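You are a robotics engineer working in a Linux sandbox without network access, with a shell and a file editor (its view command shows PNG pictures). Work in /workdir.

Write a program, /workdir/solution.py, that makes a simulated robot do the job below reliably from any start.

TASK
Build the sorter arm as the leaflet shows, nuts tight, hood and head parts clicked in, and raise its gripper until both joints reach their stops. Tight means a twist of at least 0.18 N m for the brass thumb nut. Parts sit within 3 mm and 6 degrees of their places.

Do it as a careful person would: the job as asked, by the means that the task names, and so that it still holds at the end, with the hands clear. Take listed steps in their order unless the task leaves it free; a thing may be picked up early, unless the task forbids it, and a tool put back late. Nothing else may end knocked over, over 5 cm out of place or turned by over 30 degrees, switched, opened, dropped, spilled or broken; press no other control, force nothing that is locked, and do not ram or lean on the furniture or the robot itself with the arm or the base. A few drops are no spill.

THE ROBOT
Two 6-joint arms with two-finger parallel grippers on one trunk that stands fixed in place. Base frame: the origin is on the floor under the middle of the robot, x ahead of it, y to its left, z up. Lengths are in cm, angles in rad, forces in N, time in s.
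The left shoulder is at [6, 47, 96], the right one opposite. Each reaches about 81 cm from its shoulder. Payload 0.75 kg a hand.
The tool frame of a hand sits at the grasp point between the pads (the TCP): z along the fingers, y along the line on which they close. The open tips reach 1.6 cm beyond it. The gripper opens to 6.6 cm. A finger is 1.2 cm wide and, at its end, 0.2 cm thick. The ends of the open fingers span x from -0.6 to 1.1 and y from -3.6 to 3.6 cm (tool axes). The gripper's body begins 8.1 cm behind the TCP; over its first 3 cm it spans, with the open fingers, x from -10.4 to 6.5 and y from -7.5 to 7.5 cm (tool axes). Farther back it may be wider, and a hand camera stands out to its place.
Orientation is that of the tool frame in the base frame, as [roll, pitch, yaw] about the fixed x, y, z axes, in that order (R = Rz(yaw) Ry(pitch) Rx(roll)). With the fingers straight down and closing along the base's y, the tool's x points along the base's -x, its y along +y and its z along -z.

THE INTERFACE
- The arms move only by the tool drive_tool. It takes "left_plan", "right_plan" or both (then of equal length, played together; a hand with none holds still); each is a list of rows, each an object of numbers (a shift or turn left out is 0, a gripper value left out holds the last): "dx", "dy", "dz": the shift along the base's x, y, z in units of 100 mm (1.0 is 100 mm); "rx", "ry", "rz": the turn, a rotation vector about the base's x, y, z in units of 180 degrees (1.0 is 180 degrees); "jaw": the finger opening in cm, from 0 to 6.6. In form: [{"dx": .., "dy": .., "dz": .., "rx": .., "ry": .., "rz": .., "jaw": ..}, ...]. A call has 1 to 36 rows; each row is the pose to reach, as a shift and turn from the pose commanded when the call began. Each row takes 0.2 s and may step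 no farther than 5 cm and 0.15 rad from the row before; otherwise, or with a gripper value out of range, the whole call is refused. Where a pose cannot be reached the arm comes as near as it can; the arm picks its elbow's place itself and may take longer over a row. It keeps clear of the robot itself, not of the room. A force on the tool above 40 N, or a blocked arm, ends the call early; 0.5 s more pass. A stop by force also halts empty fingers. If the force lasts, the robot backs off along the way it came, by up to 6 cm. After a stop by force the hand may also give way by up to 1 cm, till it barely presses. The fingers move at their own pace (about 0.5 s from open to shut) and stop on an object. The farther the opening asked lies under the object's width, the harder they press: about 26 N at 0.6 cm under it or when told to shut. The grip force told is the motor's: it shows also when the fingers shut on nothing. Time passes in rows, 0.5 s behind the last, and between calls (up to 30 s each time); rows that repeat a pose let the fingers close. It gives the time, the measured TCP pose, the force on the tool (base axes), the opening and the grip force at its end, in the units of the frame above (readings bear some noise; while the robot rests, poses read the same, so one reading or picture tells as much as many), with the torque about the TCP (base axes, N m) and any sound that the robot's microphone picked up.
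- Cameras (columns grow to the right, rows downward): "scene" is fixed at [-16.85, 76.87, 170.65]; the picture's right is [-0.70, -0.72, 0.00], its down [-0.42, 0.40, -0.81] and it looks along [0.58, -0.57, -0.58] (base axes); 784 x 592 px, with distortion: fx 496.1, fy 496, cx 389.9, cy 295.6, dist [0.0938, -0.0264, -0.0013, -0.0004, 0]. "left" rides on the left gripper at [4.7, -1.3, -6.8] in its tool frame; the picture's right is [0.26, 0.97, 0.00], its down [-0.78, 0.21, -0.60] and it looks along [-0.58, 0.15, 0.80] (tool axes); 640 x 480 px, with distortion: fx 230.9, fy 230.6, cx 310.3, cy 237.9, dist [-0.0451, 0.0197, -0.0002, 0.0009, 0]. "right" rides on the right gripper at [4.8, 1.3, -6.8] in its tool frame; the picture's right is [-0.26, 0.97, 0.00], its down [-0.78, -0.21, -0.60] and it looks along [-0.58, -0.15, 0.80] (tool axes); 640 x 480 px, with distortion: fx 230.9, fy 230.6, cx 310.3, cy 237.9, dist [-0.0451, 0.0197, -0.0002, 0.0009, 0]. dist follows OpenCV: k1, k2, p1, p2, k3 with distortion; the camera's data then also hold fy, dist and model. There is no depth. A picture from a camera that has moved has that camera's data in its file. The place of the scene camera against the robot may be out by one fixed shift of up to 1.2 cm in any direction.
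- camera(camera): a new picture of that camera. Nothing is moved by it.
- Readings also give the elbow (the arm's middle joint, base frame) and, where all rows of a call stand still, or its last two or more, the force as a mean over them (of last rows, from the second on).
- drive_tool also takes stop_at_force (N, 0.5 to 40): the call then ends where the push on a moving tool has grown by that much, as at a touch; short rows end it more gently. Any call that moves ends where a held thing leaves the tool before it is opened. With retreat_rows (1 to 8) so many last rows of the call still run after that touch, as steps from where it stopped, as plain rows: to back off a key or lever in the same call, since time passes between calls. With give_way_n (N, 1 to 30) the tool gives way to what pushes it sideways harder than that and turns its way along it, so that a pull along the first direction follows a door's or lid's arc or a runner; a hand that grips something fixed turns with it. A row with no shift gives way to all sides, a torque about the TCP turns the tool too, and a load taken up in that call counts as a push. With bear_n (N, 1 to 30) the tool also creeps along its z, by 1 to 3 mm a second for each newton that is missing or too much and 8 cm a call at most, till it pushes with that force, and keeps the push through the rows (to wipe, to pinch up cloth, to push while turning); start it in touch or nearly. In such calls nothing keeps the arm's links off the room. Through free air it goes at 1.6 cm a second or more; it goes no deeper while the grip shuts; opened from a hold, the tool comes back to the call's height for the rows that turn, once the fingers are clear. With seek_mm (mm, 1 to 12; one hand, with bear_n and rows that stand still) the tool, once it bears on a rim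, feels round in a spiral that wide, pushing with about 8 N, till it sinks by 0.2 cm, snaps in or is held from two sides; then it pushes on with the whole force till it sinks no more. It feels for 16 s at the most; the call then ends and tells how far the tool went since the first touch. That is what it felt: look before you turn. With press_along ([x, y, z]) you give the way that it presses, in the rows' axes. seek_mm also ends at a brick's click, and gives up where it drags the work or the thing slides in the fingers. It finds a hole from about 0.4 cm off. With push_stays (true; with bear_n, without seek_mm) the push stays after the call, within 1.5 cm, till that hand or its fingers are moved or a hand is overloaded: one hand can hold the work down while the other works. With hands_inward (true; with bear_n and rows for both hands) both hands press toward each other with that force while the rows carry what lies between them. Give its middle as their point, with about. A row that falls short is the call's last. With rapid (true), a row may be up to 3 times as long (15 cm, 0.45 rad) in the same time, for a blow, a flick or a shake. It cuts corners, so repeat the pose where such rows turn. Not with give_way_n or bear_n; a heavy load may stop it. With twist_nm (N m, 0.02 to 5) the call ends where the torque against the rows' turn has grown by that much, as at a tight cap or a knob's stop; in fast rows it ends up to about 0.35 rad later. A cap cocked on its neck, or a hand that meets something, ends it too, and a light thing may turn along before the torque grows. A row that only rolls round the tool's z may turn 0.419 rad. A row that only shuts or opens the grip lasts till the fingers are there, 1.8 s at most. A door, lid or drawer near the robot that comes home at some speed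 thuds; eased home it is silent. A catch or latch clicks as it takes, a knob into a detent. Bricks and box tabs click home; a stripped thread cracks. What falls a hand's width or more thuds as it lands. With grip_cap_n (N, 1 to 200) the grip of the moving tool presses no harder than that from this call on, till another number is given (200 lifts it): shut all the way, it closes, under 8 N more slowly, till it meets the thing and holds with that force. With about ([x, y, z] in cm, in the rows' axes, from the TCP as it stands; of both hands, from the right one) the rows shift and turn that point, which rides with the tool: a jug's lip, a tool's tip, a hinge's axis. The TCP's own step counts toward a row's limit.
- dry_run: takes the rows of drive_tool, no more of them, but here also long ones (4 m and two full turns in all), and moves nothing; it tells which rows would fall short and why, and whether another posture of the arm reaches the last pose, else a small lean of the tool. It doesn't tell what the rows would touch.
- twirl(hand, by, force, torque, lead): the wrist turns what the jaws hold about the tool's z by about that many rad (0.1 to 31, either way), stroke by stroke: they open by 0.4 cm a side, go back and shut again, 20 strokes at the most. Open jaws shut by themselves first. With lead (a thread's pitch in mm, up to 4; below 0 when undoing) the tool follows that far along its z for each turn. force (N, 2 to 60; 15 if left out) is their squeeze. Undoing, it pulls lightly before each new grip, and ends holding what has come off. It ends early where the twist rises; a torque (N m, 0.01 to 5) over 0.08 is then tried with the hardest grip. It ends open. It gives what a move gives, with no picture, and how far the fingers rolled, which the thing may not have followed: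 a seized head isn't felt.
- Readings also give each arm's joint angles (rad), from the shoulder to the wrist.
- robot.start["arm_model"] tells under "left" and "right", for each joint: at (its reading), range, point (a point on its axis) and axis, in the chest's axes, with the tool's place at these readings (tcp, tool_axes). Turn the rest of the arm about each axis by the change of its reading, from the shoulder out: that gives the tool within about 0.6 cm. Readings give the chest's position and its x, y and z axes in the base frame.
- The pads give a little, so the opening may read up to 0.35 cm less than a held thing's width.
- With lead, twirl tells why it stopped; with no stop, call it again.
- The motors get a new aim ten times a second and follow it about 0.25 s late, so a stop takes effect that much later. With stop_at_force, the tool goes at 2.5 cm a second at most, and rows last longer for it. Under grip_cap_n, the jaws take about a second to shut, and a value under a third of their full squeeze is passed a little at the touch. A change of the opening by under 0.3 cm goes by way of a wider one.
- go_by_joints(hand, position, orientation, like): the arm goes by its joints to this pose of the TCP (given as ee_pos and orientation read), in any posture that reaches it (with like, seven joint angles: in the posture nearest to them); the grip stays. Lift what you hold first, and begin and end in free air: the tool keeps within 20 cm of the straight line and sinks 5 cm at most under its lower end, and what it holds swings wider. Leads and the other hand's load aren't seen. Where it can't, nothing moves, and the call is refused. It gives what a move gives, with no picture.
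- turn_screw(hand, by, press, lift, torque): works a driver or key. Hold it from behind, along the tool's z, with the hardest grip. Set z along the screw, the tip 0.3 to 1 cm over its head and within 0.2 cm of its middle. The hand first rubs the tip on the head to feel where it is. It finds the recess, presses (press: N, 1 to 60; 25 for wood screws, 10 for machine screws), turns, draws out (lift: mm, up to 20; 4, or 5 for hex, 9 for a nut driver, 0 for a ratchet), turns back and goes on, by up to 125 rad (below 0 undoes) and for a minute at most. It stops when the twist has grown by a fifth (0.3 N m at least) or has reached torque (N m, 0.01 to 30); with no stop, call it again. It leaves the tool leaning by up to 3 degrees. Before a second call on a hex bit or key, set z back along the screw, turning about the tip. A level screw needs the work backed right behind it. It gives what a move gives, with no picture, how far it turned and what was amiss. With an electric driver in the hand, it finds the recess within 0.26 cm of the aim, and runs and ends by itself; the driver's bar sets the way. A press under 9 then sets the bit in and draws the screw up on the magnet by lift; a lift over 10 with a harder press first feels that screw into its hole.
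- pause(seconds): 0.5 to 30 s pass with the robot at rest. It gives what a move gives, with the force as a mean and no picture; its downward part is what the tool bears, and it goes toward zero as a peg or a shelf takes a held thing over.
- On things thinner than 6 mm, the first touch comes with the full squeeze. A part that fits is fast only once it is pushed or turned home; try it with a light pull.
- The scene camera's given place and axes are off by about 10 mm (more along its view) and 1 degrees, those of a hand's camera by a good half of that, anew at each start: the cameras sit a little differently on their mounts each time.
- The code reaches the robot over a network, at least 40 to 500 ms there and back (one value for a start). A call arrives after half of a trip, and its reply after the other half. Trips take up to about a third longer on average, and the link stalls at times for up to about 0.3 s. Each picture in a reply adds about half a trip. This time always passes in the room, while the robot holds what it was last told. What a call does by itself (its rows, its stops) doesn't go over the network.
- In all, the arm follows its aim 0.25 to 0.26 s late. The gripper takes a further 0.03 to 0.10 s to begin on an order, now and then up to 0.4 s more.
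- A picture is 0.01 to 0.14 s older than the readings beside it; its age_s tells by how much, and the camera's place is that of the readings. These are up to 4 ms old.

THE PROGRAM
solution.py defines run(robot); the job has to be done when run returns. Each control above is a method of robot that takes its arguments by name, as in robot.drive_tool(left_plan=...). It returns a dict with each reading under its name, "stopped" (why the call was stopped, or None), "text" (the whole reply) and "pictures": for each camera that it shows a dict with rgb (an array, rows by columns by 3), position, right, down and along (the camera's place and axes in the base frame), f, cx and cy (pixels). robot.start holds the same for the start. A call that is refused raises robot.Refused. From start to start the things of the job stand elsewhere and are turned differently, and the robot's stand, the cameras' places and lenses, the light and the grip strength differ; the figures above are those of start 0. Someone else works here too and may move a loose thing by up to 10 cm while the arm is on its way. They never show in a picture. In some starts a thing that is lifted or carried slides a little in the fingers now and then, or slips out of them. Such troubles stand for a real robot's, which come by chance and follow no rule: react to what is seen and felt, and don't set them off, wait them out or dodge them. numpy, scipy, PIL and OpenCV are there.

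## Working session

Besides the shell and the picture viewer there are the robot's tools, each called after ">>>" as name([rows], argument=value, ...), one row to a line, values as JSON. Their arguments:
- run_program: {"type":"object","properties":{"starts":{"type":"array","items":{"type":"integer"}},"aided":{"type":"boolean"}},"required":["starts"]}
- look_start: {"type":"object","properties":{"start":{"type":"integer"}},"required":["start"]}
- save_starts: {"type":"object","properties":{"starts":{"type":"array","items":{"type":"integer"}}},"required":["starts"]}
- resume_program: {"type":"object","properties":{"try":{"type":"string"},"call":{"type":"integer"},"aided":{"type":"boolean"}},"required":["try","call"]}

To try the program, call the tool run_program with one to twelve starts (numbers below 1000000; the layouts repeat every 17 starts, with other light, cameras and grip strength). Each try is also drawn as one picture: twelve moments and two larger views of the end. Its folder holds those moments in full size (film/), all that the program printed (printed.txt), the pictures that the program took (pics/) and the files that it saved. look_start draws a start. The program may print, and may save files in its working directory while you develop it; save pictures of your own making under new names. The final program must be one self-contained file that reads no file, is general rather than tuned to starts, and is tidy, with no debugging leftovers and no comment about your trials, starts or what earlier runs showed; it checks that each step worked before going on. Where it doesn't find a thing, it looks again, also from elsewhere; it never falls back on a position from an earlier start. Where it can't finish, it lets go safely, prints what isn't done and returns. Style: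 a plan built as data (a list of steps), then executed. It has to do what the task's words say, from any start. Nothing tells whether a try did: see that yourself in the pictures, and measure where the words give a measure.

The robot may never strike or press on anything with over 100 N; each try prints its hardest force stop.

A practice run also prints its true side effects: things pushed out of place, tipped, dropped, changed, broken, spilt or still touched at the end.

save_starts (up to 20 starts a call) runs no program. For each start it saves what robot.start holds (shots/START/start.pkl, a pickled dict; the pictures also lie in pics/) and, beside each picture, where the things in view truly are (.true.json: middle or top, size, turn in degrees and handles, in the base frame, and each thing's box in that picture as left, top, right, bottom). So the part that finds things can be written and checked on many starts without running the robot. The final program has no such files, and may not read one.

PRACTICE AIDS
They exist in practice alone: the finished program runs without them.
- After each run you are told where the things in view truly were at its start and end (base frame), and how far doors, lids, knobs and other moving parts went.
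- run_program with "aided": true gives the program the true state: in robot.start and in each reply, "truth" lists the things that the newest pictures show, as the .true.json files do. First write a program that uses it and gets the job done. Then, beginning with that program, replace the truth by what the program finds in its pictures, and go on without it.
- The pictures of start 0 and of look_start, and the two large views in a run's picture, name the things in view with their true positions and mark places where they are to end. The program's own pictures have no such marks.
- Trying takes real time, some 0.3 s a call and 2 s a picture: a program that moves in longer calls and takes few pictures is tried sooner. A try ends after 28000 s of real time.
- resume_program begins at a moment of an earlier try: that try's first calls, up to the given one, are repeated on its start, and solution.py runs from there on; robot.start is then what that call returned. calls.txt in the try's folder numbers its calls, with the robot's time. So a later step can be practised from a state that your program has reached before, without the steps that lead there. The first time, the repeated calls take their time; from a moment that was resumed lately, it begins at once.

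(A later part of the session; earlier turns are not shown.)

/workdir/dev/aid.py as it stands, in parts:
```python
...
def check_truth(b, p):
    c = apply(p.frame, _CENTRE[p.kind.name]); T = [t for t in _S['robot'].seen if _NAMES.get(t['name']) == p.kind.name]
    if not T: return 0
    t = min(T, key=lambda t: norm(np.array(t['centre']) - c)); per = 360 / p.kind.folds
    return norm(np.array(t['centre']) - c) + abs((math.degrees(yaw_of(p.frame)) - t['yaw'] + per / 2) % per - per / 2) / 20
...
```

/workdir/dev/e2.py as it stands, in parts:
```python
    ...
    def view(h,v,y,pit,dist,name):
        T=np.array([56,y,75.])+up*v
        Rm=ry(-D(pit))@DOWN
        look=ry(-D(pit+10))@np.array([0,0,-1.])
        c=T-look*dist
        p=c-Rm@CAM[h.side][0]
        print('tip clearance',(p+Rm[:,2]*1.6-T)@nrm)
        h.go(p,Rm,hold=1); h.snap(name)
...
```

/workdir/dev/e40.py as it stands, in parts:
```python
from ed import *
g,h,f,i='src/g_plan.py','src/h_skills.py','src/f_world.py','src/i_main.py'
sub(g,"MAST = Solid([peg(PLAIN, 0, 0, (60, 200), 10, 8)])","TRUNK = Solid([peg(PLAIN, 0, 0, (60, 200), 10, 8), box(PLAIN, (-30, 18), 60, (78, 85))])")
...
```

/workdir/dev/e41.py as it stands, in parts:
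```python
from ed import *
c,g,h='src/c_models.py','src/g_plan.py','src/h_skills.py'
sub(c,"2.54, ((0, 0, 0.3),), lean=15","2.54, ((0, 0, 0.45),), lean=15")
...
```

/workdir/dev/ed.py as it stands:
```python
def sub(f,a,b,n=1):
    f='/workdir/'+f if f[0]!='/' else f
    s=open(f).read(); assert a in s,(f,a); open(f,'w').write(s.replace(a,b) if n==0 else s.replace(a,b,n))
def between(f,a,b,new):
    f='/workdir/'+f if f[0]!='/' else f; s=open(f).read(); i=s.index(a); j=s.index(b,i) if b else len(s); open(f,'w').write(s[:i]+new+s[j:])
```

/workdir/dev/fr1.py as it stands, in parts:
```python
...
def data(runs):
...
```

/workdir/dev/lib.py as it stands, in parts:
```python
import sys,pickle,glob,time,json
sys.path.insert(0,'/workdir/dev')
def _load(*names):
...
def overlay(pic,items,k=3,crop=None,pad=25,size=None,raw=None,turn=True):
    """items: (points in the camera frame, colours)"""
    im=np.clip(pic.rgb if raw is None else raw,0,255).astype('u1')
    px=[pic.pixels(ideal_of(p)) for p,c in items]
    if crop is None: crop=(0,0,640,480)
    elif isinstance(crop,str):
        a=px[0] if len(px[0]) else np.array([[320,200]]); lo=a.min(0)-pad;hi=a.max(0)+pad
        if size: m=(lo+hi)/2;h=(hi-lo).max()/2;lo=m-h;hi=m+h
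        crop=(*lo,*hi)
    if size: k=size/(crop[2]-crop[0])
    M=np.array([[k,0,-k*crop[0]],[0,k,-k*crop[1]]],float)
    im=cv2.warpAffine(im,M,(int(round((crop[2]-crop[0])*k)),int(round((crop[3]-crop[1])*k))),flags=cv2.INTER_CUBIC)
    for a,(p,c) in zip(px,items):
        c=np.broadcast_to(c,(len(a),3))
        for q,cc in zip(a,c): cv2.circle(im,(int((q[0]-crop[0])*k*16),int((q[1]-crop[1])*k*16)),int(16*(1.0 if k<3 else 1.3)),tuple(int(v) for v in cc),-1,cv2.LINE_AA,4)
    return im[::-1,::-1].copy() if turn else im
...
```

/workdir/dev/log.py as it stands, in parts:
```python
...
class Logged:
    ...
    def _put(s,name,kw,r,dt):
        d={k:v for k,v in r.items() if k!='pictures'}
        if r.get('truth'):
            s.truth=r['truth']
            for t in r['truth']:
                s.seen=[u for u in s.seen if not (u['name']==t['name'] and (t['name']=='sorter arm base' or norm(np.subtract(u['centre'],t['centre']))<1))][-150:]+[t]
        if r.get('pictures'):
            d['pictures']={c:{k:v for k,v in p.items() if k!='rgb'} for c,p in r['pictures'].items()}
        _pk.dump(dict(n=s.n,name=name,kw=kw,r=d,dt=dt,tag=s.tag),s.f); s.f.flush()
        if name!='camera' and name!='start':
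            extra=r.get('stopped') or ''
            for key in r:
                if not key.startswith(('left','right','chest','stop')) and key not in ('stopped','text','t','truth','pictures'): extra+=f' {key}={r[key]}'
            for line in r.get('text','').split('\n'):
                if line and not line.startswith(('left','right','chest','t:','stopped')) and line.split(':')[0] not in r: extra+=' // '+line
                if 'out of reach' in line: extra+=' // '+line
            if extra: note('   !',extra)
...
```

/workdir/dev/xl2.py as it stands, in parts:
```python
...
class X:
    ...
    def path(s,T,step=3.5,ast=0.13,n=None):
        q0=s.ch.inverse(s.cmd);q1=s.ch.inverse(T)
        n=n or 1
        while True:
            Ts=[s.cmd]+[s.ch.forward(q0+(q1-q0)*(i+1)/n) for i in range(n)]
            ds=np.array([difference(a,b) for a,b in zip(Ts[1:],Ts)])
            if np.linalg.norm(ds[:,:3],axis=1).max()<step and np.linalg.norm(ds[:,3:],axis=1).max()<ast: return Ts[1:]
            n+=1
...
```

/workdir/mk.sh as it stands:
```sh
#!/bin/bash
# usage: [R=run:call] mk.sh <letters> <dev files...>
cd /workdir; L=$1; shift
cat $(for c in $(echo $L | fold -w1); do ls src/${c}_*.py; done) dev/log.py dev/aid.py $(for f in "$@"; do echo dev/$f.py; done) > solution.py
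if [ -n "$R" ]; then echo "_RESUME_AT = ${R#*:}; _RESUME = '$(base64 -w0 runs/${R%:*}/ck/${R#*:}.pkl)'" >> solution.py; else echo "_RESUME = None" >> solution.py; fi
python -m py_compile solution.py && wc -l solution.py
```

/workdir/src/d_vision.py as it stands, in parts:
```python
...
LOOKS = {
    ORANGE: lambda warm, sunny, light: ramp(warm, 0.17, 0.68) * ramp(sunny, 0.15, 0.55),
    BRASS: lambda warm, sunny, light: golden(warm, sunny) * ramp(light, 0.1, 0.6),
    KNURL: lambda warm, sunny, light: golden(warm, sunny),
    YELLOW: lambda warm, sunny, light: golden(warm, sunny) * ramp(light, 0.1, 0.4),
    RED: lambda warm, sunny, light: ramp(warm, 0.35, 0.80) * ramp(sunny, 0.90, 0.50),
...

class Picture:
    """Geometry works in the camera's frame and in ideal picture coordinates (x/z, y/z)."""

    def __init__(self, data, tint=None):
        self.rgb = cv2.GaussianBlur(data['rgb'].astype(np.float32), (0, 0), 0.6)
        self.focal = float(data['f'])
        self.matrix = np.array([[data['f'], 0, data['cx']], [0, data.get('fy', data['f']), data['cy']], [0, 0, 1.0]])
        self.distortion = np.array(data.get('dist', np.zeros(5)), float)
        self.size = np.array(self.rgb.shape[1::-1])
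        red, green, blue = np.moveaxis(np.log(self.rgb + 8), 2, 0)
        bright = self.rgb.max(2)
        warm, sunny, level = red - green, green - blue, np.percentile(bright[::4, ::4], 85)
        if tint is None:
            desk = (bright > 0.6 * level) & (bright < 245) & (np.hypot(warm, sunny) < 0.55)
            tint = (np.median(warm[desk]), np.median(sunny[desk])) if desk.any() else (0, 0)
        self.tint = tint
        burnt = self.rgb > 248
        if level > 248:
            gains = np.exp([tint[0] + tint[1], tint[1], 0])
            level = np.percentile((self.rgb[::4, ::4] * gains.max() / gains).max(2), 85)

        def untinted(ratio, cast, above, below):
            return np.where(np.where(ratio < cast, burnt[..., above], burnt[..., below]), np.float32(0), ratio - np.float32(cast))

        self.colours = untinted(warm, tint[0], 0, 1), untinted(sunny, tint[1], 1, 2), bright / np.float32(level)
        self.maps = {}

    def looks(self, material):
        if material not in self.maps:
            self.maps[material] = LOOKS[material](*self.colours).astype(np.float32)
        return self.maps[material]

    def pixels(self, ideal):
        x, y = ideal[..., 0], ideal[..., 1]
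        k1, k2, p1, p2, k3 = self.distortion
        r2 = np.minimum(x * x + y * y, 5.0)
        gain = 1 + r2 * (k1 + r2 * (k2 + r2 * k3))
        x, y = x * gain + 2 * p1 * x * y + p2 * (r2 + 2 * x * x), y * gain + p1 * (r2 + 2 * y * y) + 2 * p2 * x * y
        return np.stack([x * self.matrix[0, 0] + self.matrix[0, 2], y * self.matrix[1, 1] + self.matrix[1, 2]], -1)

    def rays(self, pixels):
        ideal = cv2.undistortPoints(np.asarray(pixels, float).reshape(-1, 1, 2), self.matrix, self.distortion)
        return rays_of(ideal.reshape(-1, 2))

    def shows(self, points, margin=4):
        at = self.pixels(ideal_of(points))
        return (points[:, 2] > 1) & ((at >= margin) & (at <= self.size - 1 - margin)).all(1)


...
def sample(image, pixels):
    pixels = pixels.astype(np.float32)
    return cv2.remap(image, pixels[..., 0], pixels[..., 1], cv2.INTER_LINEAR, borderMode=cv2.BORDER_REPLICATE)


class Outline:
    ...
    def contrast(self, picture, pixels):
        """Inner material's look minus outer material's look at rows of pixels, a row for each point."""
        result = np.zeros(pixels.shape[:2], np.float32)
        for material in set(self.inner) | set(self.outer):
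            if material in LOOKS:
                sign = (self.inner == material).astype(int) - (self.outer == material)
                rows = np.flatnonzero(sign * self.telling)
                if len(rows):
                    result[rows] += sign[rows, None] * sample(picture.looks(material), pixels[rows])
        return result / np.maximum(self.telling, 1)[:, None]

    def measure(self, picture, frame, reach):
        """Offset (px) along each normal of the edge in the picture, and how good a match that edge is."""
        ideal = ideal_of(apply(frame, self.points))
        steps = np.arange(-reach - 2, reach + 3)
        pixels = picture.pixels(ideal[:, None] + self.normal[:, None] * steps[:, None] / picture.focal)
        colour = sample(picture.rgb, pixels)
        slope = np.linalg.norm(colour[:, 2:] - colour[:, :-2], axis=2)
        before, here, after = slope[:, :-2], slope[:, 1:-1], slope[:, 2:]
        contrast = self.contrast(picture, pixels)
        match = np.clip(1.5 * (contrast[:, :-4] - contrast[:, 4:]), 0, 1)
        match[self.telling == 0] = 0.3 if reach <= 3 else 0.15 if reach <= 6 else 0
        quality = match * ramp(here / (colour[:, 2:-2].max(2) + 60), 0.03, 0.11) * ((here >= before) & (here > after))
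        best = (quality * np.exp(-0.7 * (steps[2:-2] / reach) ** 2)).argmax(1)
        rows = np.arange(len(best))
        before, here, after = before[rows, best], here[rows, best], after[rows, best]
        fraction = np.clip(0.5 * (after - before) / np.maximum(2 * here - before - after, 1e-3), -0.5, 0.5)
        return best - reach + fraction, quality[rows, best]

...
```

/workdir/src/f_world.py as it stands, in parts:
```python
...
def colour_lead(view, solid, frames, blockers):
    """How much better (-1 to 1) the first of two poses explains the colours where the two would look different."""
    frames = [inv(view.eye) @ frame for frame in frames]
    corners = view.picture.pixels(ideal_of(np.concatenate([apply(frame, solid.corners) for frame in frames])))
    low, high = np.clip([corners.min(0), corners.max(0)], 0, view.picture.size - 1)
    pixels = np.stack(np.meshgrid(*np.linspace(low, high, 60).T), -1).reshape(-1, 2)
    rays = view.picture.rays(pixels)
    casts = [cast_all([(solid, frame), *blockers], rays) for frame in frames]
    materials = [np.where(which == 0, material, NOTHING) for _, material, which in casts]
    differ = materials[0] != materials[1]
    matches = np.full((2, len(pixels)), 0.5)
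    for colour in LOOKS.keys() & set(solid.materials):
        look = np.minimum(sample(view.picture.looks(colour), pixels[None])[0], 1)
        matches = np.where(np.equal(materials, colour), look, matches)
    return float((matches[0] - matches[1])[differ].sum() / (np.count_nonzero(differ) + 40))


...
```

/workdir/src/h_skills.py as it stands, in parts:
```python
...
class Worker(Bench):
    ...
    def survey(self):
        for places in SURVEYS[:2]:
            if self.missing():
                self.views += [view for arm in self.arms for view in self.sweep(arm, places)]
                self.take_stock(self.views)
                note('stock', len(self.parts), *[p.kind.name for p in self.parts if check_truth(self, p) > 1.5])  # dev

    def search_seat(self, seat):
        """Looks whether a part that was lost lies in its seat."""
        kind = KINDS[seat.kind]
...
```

```bash
cd /workdir; cat > /tmp/e6.py <<'E'
import sys; sys.path.insert(0,'/workdir/dev')
from ed import *
f='src/d_vision.py'
between(f,'class Picture:','    def pixels(self','''class Picture:
    """Geometry works in the camera's frame and in ideal picture coordinates (x/z, y/z).
    A search keeps many pictures, so their layers are stored as small integers."""

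    FULL_LOOK, FINE = 190, 256

    def __init__(self, data, tint=None):
        rgb = cv2.GaussianBlur(data['rgb'].astype(np.float32), (0, 0), 0.6)
        self.focal = float(data['f'])
        self.matrix = np.array([[data['f'], 0, data['cx']], [0, data.get('fy', data['f']), data['cy']], [0, 0, 1.0]])
        self.distortion = np.array(data.get('dist', np.zeros(5)), float)
        self.size = np.array(rgb.shape[1::-1])
        red, green, blue = np.moveaxis(np.log(rgb + 8), 2, 0)
        bright = rgb.max(2)
        warm, sunny, level = red - green, green - blue, np.percentile(bright[::4, ::4], 85)
        if tint is None:
            desk = (bright > 0.6 * level) & (bright < 245) & (np.hypot(warm, sunny) < 0.55)
            tint = (np.median(warm[desk]), np.median(sunny[desk])) if desk.any() else (0, 0)
        self.tint = tint
        burnt = rgb > 248
        if level > 248:
            gains = np.exp([tint[0] + tint[1], tint[1], 0])
            level = np.percentile((rgb[::4, ::4] * gains.max() / gains).max(2), 85)

        def untinted(ratio, cast, above, below):
            return np.where(np.where(ratio < cast, burnt[..., above], burnt[..., below]), np.float32(0), ratio - np.float32(cast))

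        colours = untinted(warm, tint[0], 0, 1), untinted(sunny, tint[1], 1, 2), bright / np.float32(max(level, 20))
        self.colours = np.rint(np.array(colours) * 8 * self.FINE).astype(np.int16)
        self.rgb, self.maps = np.rint(rgb * self.FINE).astype(np.uint16), {}

    def map_of(self, material):
        if material not in self.maps:
            look = LOOKS[material](*(self.colours / np.float32(8 * self.FINE)))
            self.maps[material] = np.rint(look * self.FULL_LOOK).astype(np.uint8)
        return self.maps[material]

    def looks(self, material, pixels=None):
        """How much the whole picture, or rows of pixels in it, look like the material."""
        stored = self.map_of(material)
        return (stored if pixels is None else sample(stored, pixels)) / np.float32(self.FULL_LOOK)

    def rgb_at(self, pixels):
        return sample(self.rgb, pixels) / np.float32(self.FINE)

''')
sub(f,'sample(picture.looks(material), pixels[rows])','picture.looks(material, pixels[rows])')
sub(f,'colour = sample(picture.rgb, pixels)','colour = picture.rgb_at(pixels)')
sub('src/f_world.py','sample(view.picture.looks(colour), pixels[None])[0]','view.picture.looks(colour, pixels[None])[0]')
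sub('src/h_skills.py','''if check_truth(self, p) > 1.5])  # dev

    def search_seat''','''if check_truth(self, p) > 1.5])  # dev
        self.views = []

    def search_seat''')
sub('dev/lib.py','pic.rgb if raw is None','pic.rgb/256 if raw is None')
E
python /tmp/e6.py; cd dev; grep -n "\.rgb" show.py; python mem.py
```

```text
import ['87444', '41752']
10 views ['169704', '119664']
stock 13 19.455056190490723 ['229896', '157376']
hood 0.0033802637254767586
wrist camera 0.012547554425141327
battery 0.0007272641503064782
large servo 0.0004459459886323748
claw 0.00019147099654876168
thumb nut 0.002251023285149162
strap 0.0018588724974940506
wrist servo 0.0015273040878960133
turret servo 0.0010098077063493511
strap 0.0011269673483923482
large servo 0.0005773492075727448
thumb nut 0.005832693375581911
servo board 0.001369309360789694
freed ['229896', '88640']
```

```bash
cd /workdir; ./mk.sh abcdefghi full; cat dev/show.py | head -40
```

```text
2600 solution.py
from lib import *
# usage: show.py [size] run:n[:tag] ...   (n negative: from the end)
args=sys.argv[1:]; size=int(args.pop(0)) if args[0].isdigit() else 400; ims=[]; run=None
for a in args:
    p=a.split(':')
    if '_' in p[0]: run=p.pop(0).replace('_','_start'); F=read_fits(run)
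    n=int(p[0]); mode=p[1] if len(p)>1 else ''
    if n<0: n=sorted({f['n'] for f in F})[n]
    fs=[f for f in F if f['n']==n]; d=picdata(run,n); pic=Picture(d)
    items=[(f['points'],np.where((f['agree']>0.2)[:,None],(0,255,0),np.where((f['telling']>0)[:,None],(255,0,255),(0,200,255)))) for f in fs[::-1]]
    if mode=='full' or not items: im=overlay(pic,items,crop=(0,0,640,480),size=size,raw=d['rgb'])
    else:
        if 'r' in mode: items=[(items[0][0],items[0][1])]; 
        im=overlay(pic,items,crop='auto',size=size,raw=np.clip(255*(d['rgb']/255.)**0.75,0,255),pad=60 if 'w' in mode else 25)
        if 'r' in mode:
            px=pic.pixels(ideal_of(items[0][0])); pad=60 if 'w' in mode else 25; lo=px.min(0)-pad;hi=px.max(0)+pad;m=(lo+hi)/2;h=(hi-lo).max()/2
            im=overlay(pic,[],crop=(*(m-h),*(m+h)),size=size,raw=np.clip(255*(d['rgb']/255.)**0.75,0,255))
    ims.append(label(im,f"{run[-2:]}:{n} "+' '.join(f"{f['merit']:.2f}" for f in fs)))
sheet(ims,'/workdir/v/a.png',max(1,min(len(ims),1600//size)),1,False)
```

View /workdir/runs/034_start406/film.png

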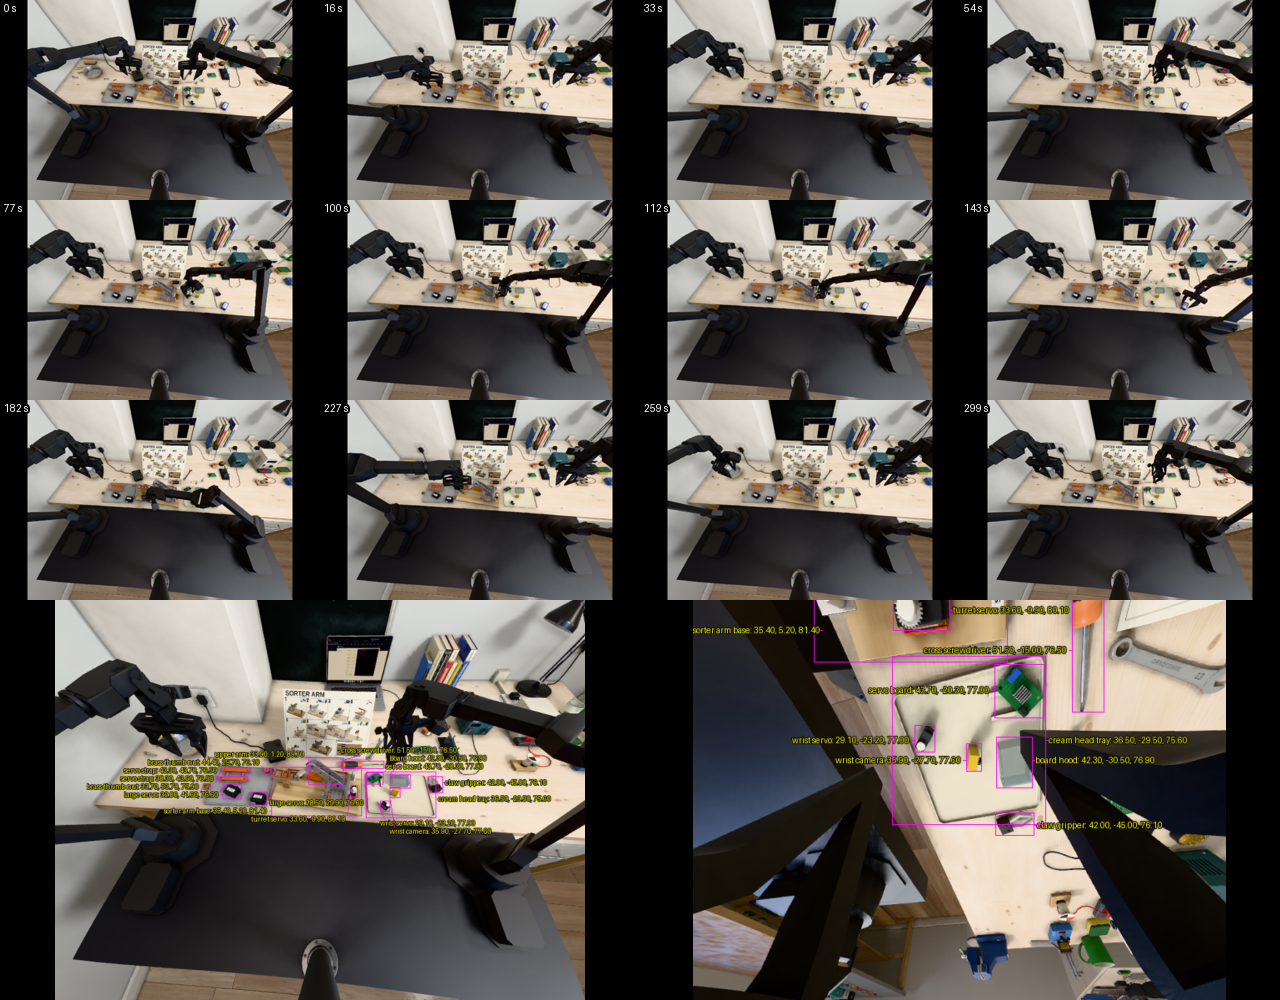

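>>> run_program(starts=[402,406,410,419], aided=true)

```text
start 402: the program ran to its end; ended at 873 s after 445 calls; force stops 0; side effects: none; picture: runs/035_start402/film.png
truly, at the start (base frame, cm): sorter arm base middle [51.5, 1.0, 81.4], turned -90.0 degrees; large servo middle [46.7, 41.7, 76.6], turned -90.0 degrees; servo strap middle [54.1, 39.5, 76.5], turned -90.0 degrees; large servo middle [45.9, 32.0, 76.6], turned 166.0 degrees; servo strap middle [59.1, 39.5, 76.5], turned -90.0 degrees; turret servo middle [47.5, -21.8, 78.4], turned -90.0 degrees; servo board middle [56.5, -24.0, 77.0], turned -91.0 degrees; battery pack middle [44.3, -31.0, 76.4], turned -91.0 degrees; brass thumb nut middle [53.1, 27.5, 76.1], turned -90.0 degrees; brass thumb nut middle [49.4, 53.8, 75.7], turned 68.0 degrees; board hood middle [49.7, -55.6, 76.5], turned -102.0 degrees; wrist servo middle [55.3, -34.0, 77.0], turned 104.0 degrees; wrist camera middle [56.9, -51.0, 77.2], turned 104.0 degrees; claw gripper middle [48.0, -40.1, 76.5], turned -91.0 degrees; upper arm middle [52.5, 5.2, 89.7], turned to -0.0 degrees (shut 0.0, open 30.0); forearm middle [52.5, -6.8, 87.8], turned to -0.0 degrees (shut 0.0, open 25.0)
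truly, at the end (base frame, cm): sorter arm base middle [51.4, 1.1, 81.4], turned -90.0 degrees; large servo middle [57.1, 9.9, 83.5], turned 90.0 degrees; servo strap middle [57.4, 9.9, 85.7], turned -89.0 degrees; large servo middle [47.5, 9.8, 83.5], turned -90.0 degrees; servo strap middle [59.1, 39.5, 76.5], turned -90.0 degrees; turret servo middle [51.4, 16.4, 80.1], turned -90.0 degrees; servo board middle [56.5, -24.0, 77.0], turned -91.0 degrees; battery pack middle [45.5, -10.7, 78.1], turned -90.0 degrees; brass thumb nut middle [53.1, 27.5, 76.1], turned -90.0 degrees; brass thumb nut middle [49.4, 53.8, 75.7], turned 68.0 degrees; board hood middle [49.7, -55.6, 76.5], turned -102.0 degrees; wrist servo middle [55.3, -34.0, 77.0], turned 104.0 degrees; wrist camera middle [56.9, -51.0, 77.2], turned 104.0 degrees; claw gripper middle [48.0, -40.1, 76.5], turned -91.0 degrees; upper arm middle [52.4, 5.2, 89.7], turned to -0.0 degrees (shut 0.0, open 30.0); forearm middle [52.4, -6.8, 87.8], turned to -0.0 degrees (shut 0.0, open 25.0)
truly, parts that move: upper arm turns from 0 (shut) to 30 (open) degrees: -0 at the start, -0 to -0 on the way, -0 at the end; forearm turns from 0 (shut) to 25 (open) degrees: -0 at the start, -0 to -0 on the way, -0 at the end; controller power button slides from 0 (shut) to 2 (open) mm: -0 at the start, -0 to -0 on the way, -0 at the end
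turret servo in its pocket: the fingers did not close on the turret servo
turret servo in its pocket: the fingers did not close on the turret servo
strap 1 on its posts: the fingers did not close on the strap
strap 1 on its posts: the strap does not sit in its place
strap 1 on its posts: the fingers did not close on the strap
strap 1 on its posts: the fingers did not close on the strap
strap 1 on its posts: the fingers did not close on the strap
strap 1 on its posts: the fingers did not close on the strap
strap 1 on its posts: the fingers did not close on the strap
strap 1 on its posts: the fingers did not close on the strap
strap 1 on its posts: the fingers did not close on the strap
strap 1 on its posts: the fingers did not close on the strap
strap 1 on its posts: the fingers did not close on the strap
strap 1 on its posts: the strap lies tilted

start 406: the program ran to its end; ended at 1676 s after 932 calls; force stops 0; side effects: none; picture: runs/035_start406/film.png
truly, at the start (base frame, cm): sorter arm base middle [35.4, 5.2, 81.4], turned 83.0 degrees; large servo middle [32.0, 41.6, 76.6], turned -112.0 degrees; servo strap middle [38.3, 43.6, 76.5], turned -89.0 degrees; large servo middle [28.5, 29.9, 76.6], turned 83.0 degrees; servo strap middle [43.3, 43.7, 76.5], turned -89.0 degrees; turret servo middle [35.4, -20.6, 78.4], turned -146.0 degrees; servo board middle [43.7, -20.3, 77.0], turned -52.0 degrees; battery pack middle [28.6, -47.9, 76.0], turned -33.0 degrees; brass thumb nut middle [33.7, 53.7, 75.9], turned -99.0 degrees; brass thumb nut middle [44.4, 29.7, 76.1], turned 41.0 degrees; board hood middle [42.3, -30.5, 76.9], turned -90.0 degrees; wrist servo middle [29.1, -23.2, 77.0], turned 134.0 degrees; wrist camera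 middle [35.9, -27.7, 77.6], turned -21.0 degrees; claw gripper middle [42.0, -45.0, 76.1], turned 14.0 degrees; forearm middle [35.4, 13.1, 87.8], turned to -0.0 degrees (shut 0.0, open 25.0); upper arm middle [33.9, 1.2, 89.7], turned to -0.0 degrees (shut 0.0, open 30.0)
truly, at the end (base frame, cm): sorter arm base middle [35.0, 5.1, 81.4], turned 82.0 degrees; large servo middle [37.6, -4.1, 83.5], turned 82.0 degrees; servo strap middle [27.1, -2.6, 85.1], turned -98.0 degrees; large servo middle [28.0, -2.7, 83.5], turned -98.0 degrees; servo strap middle [38.6, -4.3, 85.1], turned 82.0 degrees; turret servo middle [32.8, -10.0, 80.1], turned 81.0 degrees; servo board middle [41.3, 6.4, 78.8], turned 82.0 degrees; battery pack middle [42.7, 15.9, 78.1], turned 82.0 degrees; brass thumb nut middle [37.7, -9.4, 86.1], turned -134.0 degrees; brass thumb nut middle [26.3, -7.7, 86.1], turned -11.0 degrees; board hood middle [41.3, 6.4, 78.6], turned 81.0 degrees; wrist servo middle [35.1, 12.6, 101.2], turned 81.0 degrees; wrist camera middle [35.3, 13.7, 103.9], turned 82.0 degrees; claw gripper middle [35.9, 17.4, 107.4], turned 81.0 degrees; forearm middle [34.7, 9.9, 99.8], turned to 25.0 degrees (shut 0.0, open 25.0); grey servo tray middle [35.8, 39.5, 75.6], turned -89.0 degrees
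truly, parts that move: forearm turns from 0 (shut) to 25 (open) degrees: -0 at the start, -0 to 25 on the way, 25 at the end; upper arm turns from 0 (shut) to 30 (open) degrees: -0 at the start, -0 to 30 on the way, 30 at the end; controller power button slides from 0 (shut) to 2 (open) mm: -0 at the start, -0 to -0 on the way, -0 at the end
large servo 1 in its cradle: the large servo slipped out of the fingers
thumb nut 1 on its stud: the thumb nut lies tilted

start 410: the program ran to its end; ended at 1113 s after 678 calls; force stops 0; side effects: none; picture: runs/035_start410/film.png
truly, at the start (base frame, cm): sorter arm base middle [43.3, -3.5, 81.4], turned -90.0 degrees; large servo middle [43.3, 35.5, 76.6], turned 2.0 degrees; servo strap middle [49.1, 34.5, 76.5], turned -90.0 degrees; large servo middle [40.9, 25.5, 76.6], turned 90.0 degrees; servo strap middle [54.1, 34.5, 76.5], turned -90.0 degrees; turret servo middle [51.7, -60.4, 78.0], turned -117.0 degrees; servo board middle [52.0, -31.3, 77.0], turned -90.0 degrees; battery pack middle [44.7, -34.4, 76.4], turned 123.0 degrees; brass thumb nut middle [33.4, 31.8, 75.7], turned 96.0 degrees; brass thumb nut middle [34.6, 40.5, 75.7], turned 136.0 degrees; board hood middle [52.3, -40.5, 76.9], turned -90.0 degrees; wrist servo middle [41.7, -56.8, 76.6], turned -42.0 degrees; wrist camera middle [55.0, -48.8, 77.6], turned 149.0 degrees; claw gripper middle [48.5, -48.5, 76.5], turned -178.0 degrees; forearm middle [44.3, -11.3, 87.8], turned to -0.0 degrees (shut 0.0, open 25.0); upper arm middle [44.3, 0.7, 89.7], turned to -0.0 degrees (shut 0.0, open 30.0)
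truly, at the end (base frame, cm): sorter arm base middle [43.3, -3.4, 81.4], turned -90.0 degrees; large servo middle [49.1, 5.3, 83.5], turned 90.0 degrees; servo strap middle [38.5, 5.3, 85.1], turned 90.0 degrees; large servo middle [39.5, 5.3, 83.5], turned -90.0 degrees; servo strap middle [50.1, 5.2, 85.1], turned -90.0 degrees; turret servo middle [43.3, 11.9, 80.1], turned -90.0 degrees; servo board middle [37.3, -5.7, 78.8], turned -90.0 degrees; battery pack middle [37.3, -15.2, 78.1], turned -90.0 degrees; brass thumb nut middle [50.0, 10.5, 86.1], turned -166.0 degrees; brass thumb nut middle [38.4, 10.5, 86.1], turned -143.0 degrees; board hood middle [37.3, -5.7, 78.6], turned -91.0 degrees; wrist servo middle [44.3, -10.8, 101.2], turned -90.0 degrees; wrist camera middle [44.3, -12.0, 103.9], turned -90.0 degrees; claw gripper middle [44.3, -15.8, 107.4], turned -89.0 degrees; cream head tray middle [46.5, -39.5, 75.6], turned -90.0 degrees; forearm middle [44.3, -8.2, 99.8], turned to 25.0 degrees (shut 0.0, open 25.0)
truly, parts that move: forearm turns from 0 (shut) to 25 (open) degrees: -0 at the start, -0 to 25 on the way, 25 at the end; upper arm turns from 0 (shut) to 30 (open) degrees: -0 at the start, -0 to 30 on the way, 30 at the end; controller power button slides from 0 (shut) to 2 (open) mm: -0 at the start, -0 to -0 on the way, -0 at the end

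start 419: the program ran to its end; ended at 1747 s after 875 calls; force stops 0; side effects: none; picture: runs/035_start419/film.png
truly, at the start (base frame, cm): sorter arm base middle [51.5, 1.0, 81.4], turned -90.0 degrees; large servo middle [46.7, 41.7, 76.6], turned -90.0 degrees; servo strap middle [54.1, 39.5, 76.5], turned -90.0 degrees; large servo middle [45.9, 32.0, 76.6], turned 166.0 degrees; servo strap middle [59.1, 39.5, 76.5], turned -90.0 degrees; turret servo middle [47.5, -21.8, 78.4], turned -90.0 degrees; servo board middle [56.5, -24.0, 77.0], turned -91.0 degrees; battery pack middle [44.3, -31.0, 76.4], turned -91.0 degrees; brass thumb nut middle [53.1, 27.5, 76.1], turned -90.0 degrees; brass thumb nut middle [49.4, 53.8, 75.7], turned 68.0 degrees; board hood middle [49.7, -55.6, 76.5], turned -102.0 degrees; wrist servo middle [55.3, -34.0, 77.0], turned 104.0 degrees; wrist camera middle [56.9, -51.0, 77.2], turned 104.0 degrees; claw gripper middle [48.0, -40.1, 76.5], turned -91.0 degrees; forearm middle [52.5, -6.8, 87.8], turned to -0.0 degrees (shut 0.0, open 25.0); upper arm middle [52.5, 5.2, 89.7], turned to -0.0 degrees (shut 0.0, open 30.0)
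truly, at the end (base frame, cm): sorter arm base middle [51.3, 1.1, 81.4], turned -89.0 degrees; large servo middle [57.0, 10.0, 83.5], turned 90.0 degrees; servo strap middle [58.1, 9.9, 85.1], turned -90.0 degrees; large servo middle [47.5, 9.8, 83.5], turned -89.0 degrees; servo strap middle [46.5, 9.8, 85.1], turned 90.0 degrees; turret servo middle [51.2, 16.4, 80.1], turned -89.0 degrees; servo board middle [45.4, -1.2, 78.8], turned -89.0 degrees; battery pack middle [45.5, -10.7, 78.1], turned -90.0 degrees; brass thumb nut middle [46.4, 15.0, 86.1], turned -3.0 degrees; brass thumb nut middle [58.0, 15.2, 86.1], turned 152.0 degrees; board hood middle [45.4, -1.2, 78.6], turned -90.0 degrees; wrist servo middle [52.4, -6.3, 101.2], turned -88.0 degrees; wrist camera middle [52.4, -7.4, 103.9], turned -89.0 degrees; claw gripper middle [52.5, -11.2, 107.4], turned -89.0 degrees; grey servo tray middle [51.5, 35.5, 75.6], turned -90.0 degrees; cream head tray middle [50.9, -32.1, 75.6], turned -91.0 degrees
truly, parts that move: forearm turns from 0 (shut) to 25 (open) degrees: -0 at the start, -0 to 25 on the way, 25 at the end; upper arm turns from 0 (shut) to 30 (open) degrees: -0 at the start, -0 to 30 on the way, 30 at the end; controller power button slides from 0 (shut) to 2 (open) mm: -0 at the start, -0 to -0 on the way, -0 at the end
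battery in its bay: the battery is not where it was
large servo 1 in its cradle: the left arm does not reach
```

```bash
cd /workdir; cut -c1-170 runs/035_start402/notes.txt | grep -v MARK | head -150
```

```text
1    !  head pan, tilt=[-0.077, 0.644]
2    !  head pan, tilt=[-0.077, 0.644]
3    !  head pan, tilt=[-0.077, 0.644]
4    !  head pan, tilt=[-0.077, 0.644]
7    !  head pan, tilt=[-0.077, 0.644]
8    !  head pan, tilt=[-0.077, 0.644]
10    !  head pan, tilt=[-0.077, 0.644]
12    !  head pan, tilt=[-0.077, 0.644]
14    !  head pan, tilt=[-0.077, 0.644]
16    !  head pan, tilt=[-0.077, 0.644]
18    !  head pan, tilt=[-0.077, 0.644]
19    !  head pan, tilt=[-0.077, 0.644]
21    !  head pan, tilt=[-0.077, 0.644]
23    !  head pan, tilt=[-0.077, 0.644]
25    !  head pan, tilt=[-0.077, 0.644]
27    !  head pan, tilt=[-0.077, 0.644]
28 stock 13
28 turret servo right 90/30 8.59 relay
29    !  head pan, tilt=[-0.077, 0.644]
30    !  head pan, tilt=[-0.077, 0.644]
32    !  head pan, tilt=[-0.077, 0.644]
33  turn 0.66 0.44 38.00 5.03 0.69
34    !  head pan, tilt=[-0.077, 0.644]
35  at 0.70 [-1.0 1.1 1.1|0.1 0.2 0.3]
35  turn 0.70 0.40 52.16 -1.33 0.68
36    !  head pan, tilt=[-0.077, 0.644]
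37    !  head pan, tilt=[-0.077, 0.644]
38  held 0.69 [-0.0 -0.3 -0.0|-0.1 -0.1 -0.4] -0.08
39    !  head pan, tilt=[-0.077, 0.644]
40   see 0.79 0.61 [1.7 -3.4 16.8|-0.5 0.1 -0.2] T[1.1 -3.0 17.0|t0 0.0] F0
41    !  head pan, tilt=[-0.077, 0.644]
42    !  head pan, tilt=[-0.077, 0.644]
43    !  head pan, tilt=[-0.077, 0.644]
44   see 0.78 0.64 [0.7 1.0 10.9|-0.0 -0.4 -0.1] T[0.1 1.0 11.0|t0 0.0] F1
45    !  head pan, tilt=[-0.077, 0.644]
46    !  head pan, tilt=[-0.077, 0.644]
47    !  head pan, tilt=[-0.077, 0.644]
48   touch 0.70 0.65 [-1.7 2.4 1.8|0.7 0.1 0.2] T[-1.9 2.0 2.0|t1 0.0] F8
49    !  head pan, tilt=[-0.077, 0.644]
50    !  head pan, tilt=[-0.077, 0.644]
51    !  head pan, tilt=[-0.077, 0.644]
51 turret servo left 45/30 5.56 
52    !  head pan, tilt=[-0.077, 0.644]
53    !  head pan, tilt=[-0.077, 0.644]
54    !  head pan, tilt=[-0.077, 0.644]
55    !  head pan, tilt=[-0.077, 0.644]
57    !  head pan, tilt=[-0.077, 0.644]
58  turn 0.78 0.35 40.42 -5.66 0.62
59    !  head pan, tilt=[-0.077, 0.644]
60    !  head pan, tilt=[-0.077, 0.644]
61  at 0.59 [0.5 -0.1 -0.1|-0.3 -0.0 -0.3]
61  turn 0.59 0.41 23.75 1.24 0.51
62    !  head pan, tilt=[-0.077, 0.644]
62  gap -1.43
63    !  head pan, tilt=[-0.077, 0.644]
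63 TROUBLE turret servo in its pocket the fingers did not close on the turret servo
64 turret servo left -135/-25 5.56 
65    !  head pan, tilt=[-0.077, 0.644]
66    !  head pan, tilt=[-0.077, 0.644]
68    !  head pan, tilt=[-0.077, 0.644]
69  turn 0.40 0.32 -0.67 -23.15 0.51
70    !  head pan, tilt=[-0.077, 0.644]
71    !  head pan, tilt=[-0.077, 0.644]
72  at 0.39 [-1.7 -0.9 -2.2|-0.0 0.1 -0.1]
73    !  head pan, tilt=[-0.077, 0.644]
74    !  head pan, tilt=[-0.077, 0.644]
75    !  head pan, tilt=[-0.077, 0.644]
76  at 0.43 [0.4 -1.3 -0.2|0.4 -0.0 0.2]
76  turn 0.43 0.37 7.52 -10.08 0.32
77    !  head pan, tilt=[-0.077, 0.644]
77  gap -1.44
78    !  head pan, tilt=[-0.077, 0.644]
78 TROUBLE turret servo in its pocket the fingers did not close on the turret servo
79 turret servo left 45/30 6.22 
80    !  head pan, tilt=[-0.077, 0.644]
81    !  head pan, tilt=[-0.077, 0.644]
83    !  head pan, tilt=[-0.077, 0.644]
84  turn 0.67 0.37 28.42 -3.53 0.60
85    !  head pan, tilt=[-0.077, 0.644]
86    !  head pan, tilt=[-0.077, 0.644]
87  at 0.57 [0.6 -0.1 0.4|-0.0 0.1 -0.0]
87  turn 0.57 0.35 21.18 -6.00 0.51
88    !  head pan, tilt=[-0.077, 0.644]
89    !  head pan, tilt=[-0.077, 0.644]
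90  held 0.38 [-0.9 -0.4 0.7|0.1 0.0 1.3] 0.03
91    !  head pan, tilt=[-0.077, 0.644]
92    !  head pan, tilt=[-0.077, 0.644]
93   see 0.87 0.51 [2.8 1.8 35.6|5.2 -1.1 -0.7] T[1.5 -1.0 35.0|t6 2.0] F1
94    !  head pan, tilt=[-0.077, 0.644]
95   see 0.79 0.54 [-0.2 -0.0 23.7|0.2 0.0 -0.2] T[-0.5 0.0 23.0|t5 2.0] F-1
96    !  head pan, tilt=[-0.077, 0.644]
97   touch 0.74 0.50 [-0.6 1.1 16.0|0.0 0.2 -0.2] T[-0.5 1.0 16.0|t5 3.0] F2
98    !  head pan, tilt=[-0.077, 0.644]
99    !  head pan, tilt=[-0.077, 0.644]
100   see 0.78 0.54 [0.8 1.0 25.7|0.4 -0.2 0.1] T[0.1 0.4 25.0|t6 3.0] F0
101    !  head pan, tilt=[-0.077, 0.644]
102    !  head pan, tilt=[-0.077, 0.644]
103   touch 0.74 0.38 [-0.7 1.5 15.5|0.6 0.2 0.4] T[-0.5 1.0 15.0|t5 3.0] F4
104    !  head pan, tilt=[-0.077, 0.644]
105    !  head pan, tilt=[-0.077, 0.644]
106   see 0.78 0.53 [0.5 1.0 23.5|0.1 0.3 -0.4] T[0.1 0.4 23.0|t5 2.0] F0
107    !  head pan, tilt=[-0.077, 0.644]
108    !  head pan, tilt=[-0.077, 0.644]
109   see 0.79 0.53 [0.2 0.1 25.0|0.1 0.1 -0.3] T[0.1 -0.6 25.0|t5 2.0] F1
110    !  head pan, tilt=[-0.077, 0.644]
111    !  head pan, tilt=[-0.077, 0.644]
112    !  head pan, tilt=[-0.077, 0.644]
113   touch 0.78 0.53 [-1.3 2.4 14.6|0.8 0.3 2.2] T[-1.5 2.0 14.0|t5 2.0] F6
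114    !  head pan, tilt=[-0.077, 0.644]
115    !  head pan, tilt=[-0.077, 0.644]
116   see 0.78 0.59 [0.3 1.7 25.8|0.3 0.2 -1.1] T[0.1 1.4 25.0|t6 -1.0] F1
117    !  head pan, tilt=[-0.077, 0.644]
118    !  head pan, tilt=[-0.077, 0.644]
119   see 0.82 0.58 [-0.3 0.1 25.9|0.0 -0.1 0.1] T[0.1 0.4 25.0|t6 0.0] F1
120    !  head pan, tilt=[-0.077, 0.644]
121   touch 0.75 0.61 [1.5 1.9 18.8|0.4 -0.4 0.1] T[1.5 2.0 18.0|t6 0.0] F7
122    !  head pan, tilt=[-0.077, 0.644]
123    !  head pan, tilt=[-0.077, 0.644]
124    !  head pan, tilt=[-0.077, 0.644]
125   see 0.73 0.60 [0.6 0.3 23.5|0.1 -0.1 -0.0] T[1.1 0.4 23.0|t6 0.0] F1
126    !  head pan, tilt=[-0.077, 0.644]
127   touch 0.74 0.60 [1.8 0.6 18.5|0.4 -0.3 -0.1] T[1.5 0.0 18.0|t6 -1.0] F4
128    !  head pan, tilt=[-0.077, 0.644]
129    !  head pan, tilt=[-0.077, 0.644]
130    !  head pan, tilt=[-0.077, 0.644]
131    !  head pan, tilt=[-0.077, 0.644]
132   see 0.74 0.58 [-1.4 1.0 23.4|0.3 0.3 -0.2] T[-1.5 0.4 23.0|t6 -1.0] F-0
133    !  head pan, tilt=[-0.077, 0.644]
134    !  head pan, tilt=[-0.077, 0.644]
135    !  head pan, tilt=[-0.077, 0.644]
136    !  head pan, tilt=[-0.077, 0.644]
137    !  head pan, tilt=[-0.077, 0.644]
138   touch 0.66 0.55 [-1.5 1.7 1.9|0.3 0.1 0.1] T[-1.5 2.0 2.0|t5 0.0] F4
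139    !  head pan, tilt=[-0.077, 0.644]
140    !  head pan, tilt=[-0.077, 0.644]
141    !  head pan, tilt=[-0.077, 0.644]
142  done 0.76 [0.3 0.5 -1.4|0.2 -0.0 -0.6] T[-0.5 1.0 0.0|t0 0.0]
142 battery right -0/-3 1.73 
143    !  head pan, tilt=[-0.077, 0.644]
144    !  head pan, tilt=[-0.077, 0.644]
146    !  head pan, tilt=[-0.077, 0.644]
148    !  head pan, tilt=[-0.077, 0.644]
149    !  head pan, tilt=[-0.077, 0.644]
150  at 0.99 [-0.1 0.1 -0.6|0.2 -0.1 -0.0]
151    !  head pan, tilt=[-0.077, 0.644]
152    !  head pan, tilt=[-0.077, 0.644]
153  held 1.00 [-0.1 -0.1 0.3|-0.0 -0.1 -0.0] -0.06
154    !  head pan, tilt=[-0.077, 0.644]
155   see 0.63 0.99 [-3.0 -0.6 22.6|-0.1 -0.4 -0.1] T[-3.6 -1.0 23.0|t0 0.0] F-0
156    !  head pan, tilt=[-0.077, 0.644]
```

```bash
cd /workdir; grep -l "head pan" runs/03*/notes.txt | tr '\n' ' '; echo; cut -c1-170 runs/035_start402/notes.txt | grep -v "MARK\|head pan" | sed -n '/large servo/,$p' | head -120; sed -i "s/not key.startswith(('left','right','chest','stop'))/not key.startswith(('left','right','chest','stop','head'))/" dev/log.py
```

```text
runs/031_start212/notes.txt runs/032_start20/notes.txt runs/035_start402/notes.txt runs/035_start406/notes.txt 
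166 large servo left -90/15 5.91 
171  turn 0.84 0.46 106.61 14.40 0.38
174  at 0.83 [0.2 -0.1 -0.2|0.0 -0.6 0.2]
174  turn 0.83 0.47 121.42 20.85 0.39
177  held 0.85 [-0.9 -3.3 0.8|0.1 0.3 -0.8] -0.02
179   see 0.88 0.67 [2.8 -3.2 23.7|-3.2 2.6 -0.9] T[0.7 -1.0 28.3|t10 -0.0] F-1
182   see 0.59 0.66 [-0.5 0.1 17.4|-0.3 0.0 0.2] T[-3.3 2.0 21.3|t12 1.0] F-0
185   touch 0.51 0.62 [0.2 1.7 7.9|0.3 -0.2 0.2] T[-2.3 3.0 11.3|t12 -0.0] F5
190   see 0.81 0.63 [-0.5 -0.1 16.8|-0.0 0.2 0.1] T[-3.3 0.4 20.3|t12 -0.0] F0
193   touch 0.71 0.66 [-1.5 1.7 10.1|0.8 0.6 -0.7] T[-2.3 1.0 11.3|t12 -0.0] F4
198   see 0.83 0.60 [2.0 -1.9 15.9|-0.7 -0.6 0.8] T[-1.3 -0.6 19.3|t12 1.0] F-0
201   see 0.82 0.60 [-0.3 -0.3 17.5|-0.1 0.3 -0.3] T[-3.3 0.4 21.3|t12 -0.0] F-0
204   touch 0.74 0.74 [-1.4 0.8 10.0|1.4 0.6 -0.1] T[-2.3 1.0 11.3|t12 -0.0] F4
207   see 0.83 0.60 [2.1 -1.2 15.2|-0.8 -0.6 0.2] T[-1.3 -0.6 18.3|t13 1.0] F0
211   see 0.79 0.59 [-1.1 0.6 18.1|0.1 0.1 0.2] T[-4.3 1.4 21.3|t12 -0.0] F0
214   touch 0.66 0.74 [-1.3 1.5 9.7|0.9 0.4 -0.2] T[-2.3 1.0 11.3|t12 -0.0] F3
219   see 0.85 0.62 [3.4 -2.0 16.6|-0.9 -0.5 -0.1] T[0.3 -1.6 20.3|t12 -0.0] F1
222   see 0.79 0.60 [-0.1 0.3 18.6|0.1 -0.0 0.1] T[-2.7 1.4 22.3|t12 -0.0] F-0
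225   touch 0.74 0.84 [-1.6 1.9 10.0|0.8 0.4 -0.4] T[-2.3 1.0 11.3|t12 -0.0] F4
228   see 0.75 0.89 [1.1 -0.1 19.8|-2.0 -2.7 0.6] T[-0.7 0.4 21.3|t12 1.0] F0
231   see 0.81 0.90 [-0.2 -0.0 16.8|0.1 -0.1 -0.0] T[-0.7 0.4 18.3|t9 -0.0] F-1
236   touch 0.69 0.89 [1.6 -0.9 -1.3|0.2 -0.2 0.0] T[0.7 -1.0 -0.7|t10 -0.0] F3
240  done 0.95 [-0.1 -1.7 -1.6|0.1 -0.0 0.2] T[-0.5 -2.0 -0.5|t0 0.0]
240 large servo left -90/0 0.86 
244  turn 0.72 0.38 80.69 -6.57 0.02
247  at 0.68 [-0.4 -0.2 -0.4|-0.1 -0.1 0.5]
247  turn 0.68 0.37 78.68 -11.19 0.01
250  held 0.82 [-0.4 -3.5 0.2|0.0 0.3 -0.9] -0.05
252   see 0.67 0.67 [-1.9 -0.8 25.2|-0.2 -0.3 -0.3] T[-1.5 -1.0 25.5|t1 0.0] F-0
254   see 0.61 0.61 [-1.3 -0.2 16.7|0.2 0.2 -0.2] T[-1.5 -1.0 17.5|t1 0.0] F-0
259   touch 0.58 0.68 [-2.2 6.4 -5.6|6.0 -1.4 -0.7] T[-0.5 0.0 0.5|t1 0.0] F8
263  done 0.94 [0.0 0.1 -0.5|-0.5 -0.0 0.3] T[-0.5 0.0 -0.5|t0 0.0]
263 strap left -0/30 3.72 
270  at 0.78 [0.5 2.6 2.2|-0.6 0.0 -0.4]
274  at 0.74 [0.7 0.3 0.5|-0.3 0.0 -0.2]
275  gap -1.76
276 TROUBLE strap 1 on its posts the fingers did not close on the strap
278 strap left 180/-30 4.31 
285  at 0.66 [-2.0 -6.7 -6.8|-0.1 -0.0 0.1]
289  at 0.74 [0.2 5.6 6.1|-0.1 -0.4 0.6]
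293  at 0.77 [-1.0 -1.3 0.5|0.2 -0.2 -0.0]
296  held 0.46 [2.8 -0.7 6.8|1.4 -6.2 0.3] -0.10
298   see 0.66 0.42 [4.4 -1.6 31.4|0.2 -0.3 -0.5] T[2.5 -6.0 38.8|t8 3.0] F1
302   see 0.57 0.50 [-1.5 1.4 19.0|0.2 0.1 -0.1] T[-3.5 -3.0 26.8|t8 3.0] F1
307   touch 0.42 0.51 [-0.2 1.6 1.1|-0.3 -0.3 1.1] T[-2.5 -2.0 9.8|t5 3.0] F11
311  done 0.30 [-0.5 -5.2 0.8|-0.0 -0.1 -2.4] T[-2.5 -11.2 5.5|t90 -2.0]
311 TROUBLE strap 1 on its posts the strap does not sit in its place
312 strap left -0/30 6.11 
320  at 0.36 [-5.1 1.2 4.6|-0.6 -0.4 -0.4]
323  at 0.37 [-2.1 1.3 4.9|-0.7 -0.2 -0.1]
326  at 0.38 [4.6 -0.4 -4.3|0.2 0.1 0.2]
329  gap -1.78
330 TROUBLE strap 1 on its posts the fingers did not close on the strap
331 strap left 180/-30 9.57 
340  at 0.39 [-9.7 -0.4 -15.5|-0.3 -0.8 -0.3]
346  at 0.28 [-1.7 -0.5 -1.5|0.0 0.1 0.1]
347  gap -1.30
348 TROUBLE strap 1 on its posts the fingers did not close on the strap
349 strap left -0/30 12.46 
355  at 0.42 [0.1 -1.0 -2.4|0.1 0.1 -0.1]
359  at 0.42 [-0.1 -1.1 -2.2|0.1 0.0 0.2]
362  at 0.40 [0.3 -1.1 -2.3|0.4 0.3 -0.1]
363  gap -1.77
364 TROUBLE strap 1 on its posts the fingers did not close on the strap
365 strap left 180/-30 11.51 
374  at 0.42 [-2.8 -0.2 -3.1|0.1 0.1 -0.1]
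377  at 0.45 [-2.6 0.3 -0.1|-0.3 0.1 -0.1]
380  at 0.44 [-1.2 0.4 0.6|0.0 -0.0 -0.2]
381  gap -1.29
382 TROUBLE strap 1 on its posts the fingers did not close on the strap
383 strap left -0/30 9.49 
390  at 0.41 [0.6 -1.4 -3.3|0.2 -0.1 -0.1]
394  at 0.42 [-0.4 -2.0 -2.0|0.3 0.3 -0.2]
397  at 0.42 [0.6 -1.8 -2.1|0.3 -0.1 -0.1]
398  gap -1.32
399 TROUBLE strap 1 on its posts the fingers did not close on the strap
401 strap left 180/-30 12.09 
409  at 0.35 [-1.8 0.2 0.2|-0.1 0.0 -0.2]
410  gap -1.31
411 TROUBLE strap 1 on its posts the fingers did not close on the strap
412 strap left 180/-30 10.61 
419  at 0.39 [1.1 -0.2 1.2|0.0 -0.0 0.9]
420  gap -1.31
421 TROUBLE strap 1 on its posts the fingers did not close on the strap
422 strap left 180/-30 11.44 
428  at 0.35 [-0.4 0.9 -1.3|-0.2 -0.0 -0.3]
429  gap -1.30
430 TROUBLE strap 1 on its posts the fingers did not close on the strap
431 strap left -0/30 10.16 
439  at 0.37 [0.8 -0.3 -0.1|-0.0 -0.2 0.1]
440  gap -1.27
441 TROUBLE strap 1 on its posts the fingers did not close on the strap
442 strap left 180/-30 12.05 
445 TROUBLE strap 1 on its posts the strap lies tilted
445 GAVE UP strap 1 on its posts
```

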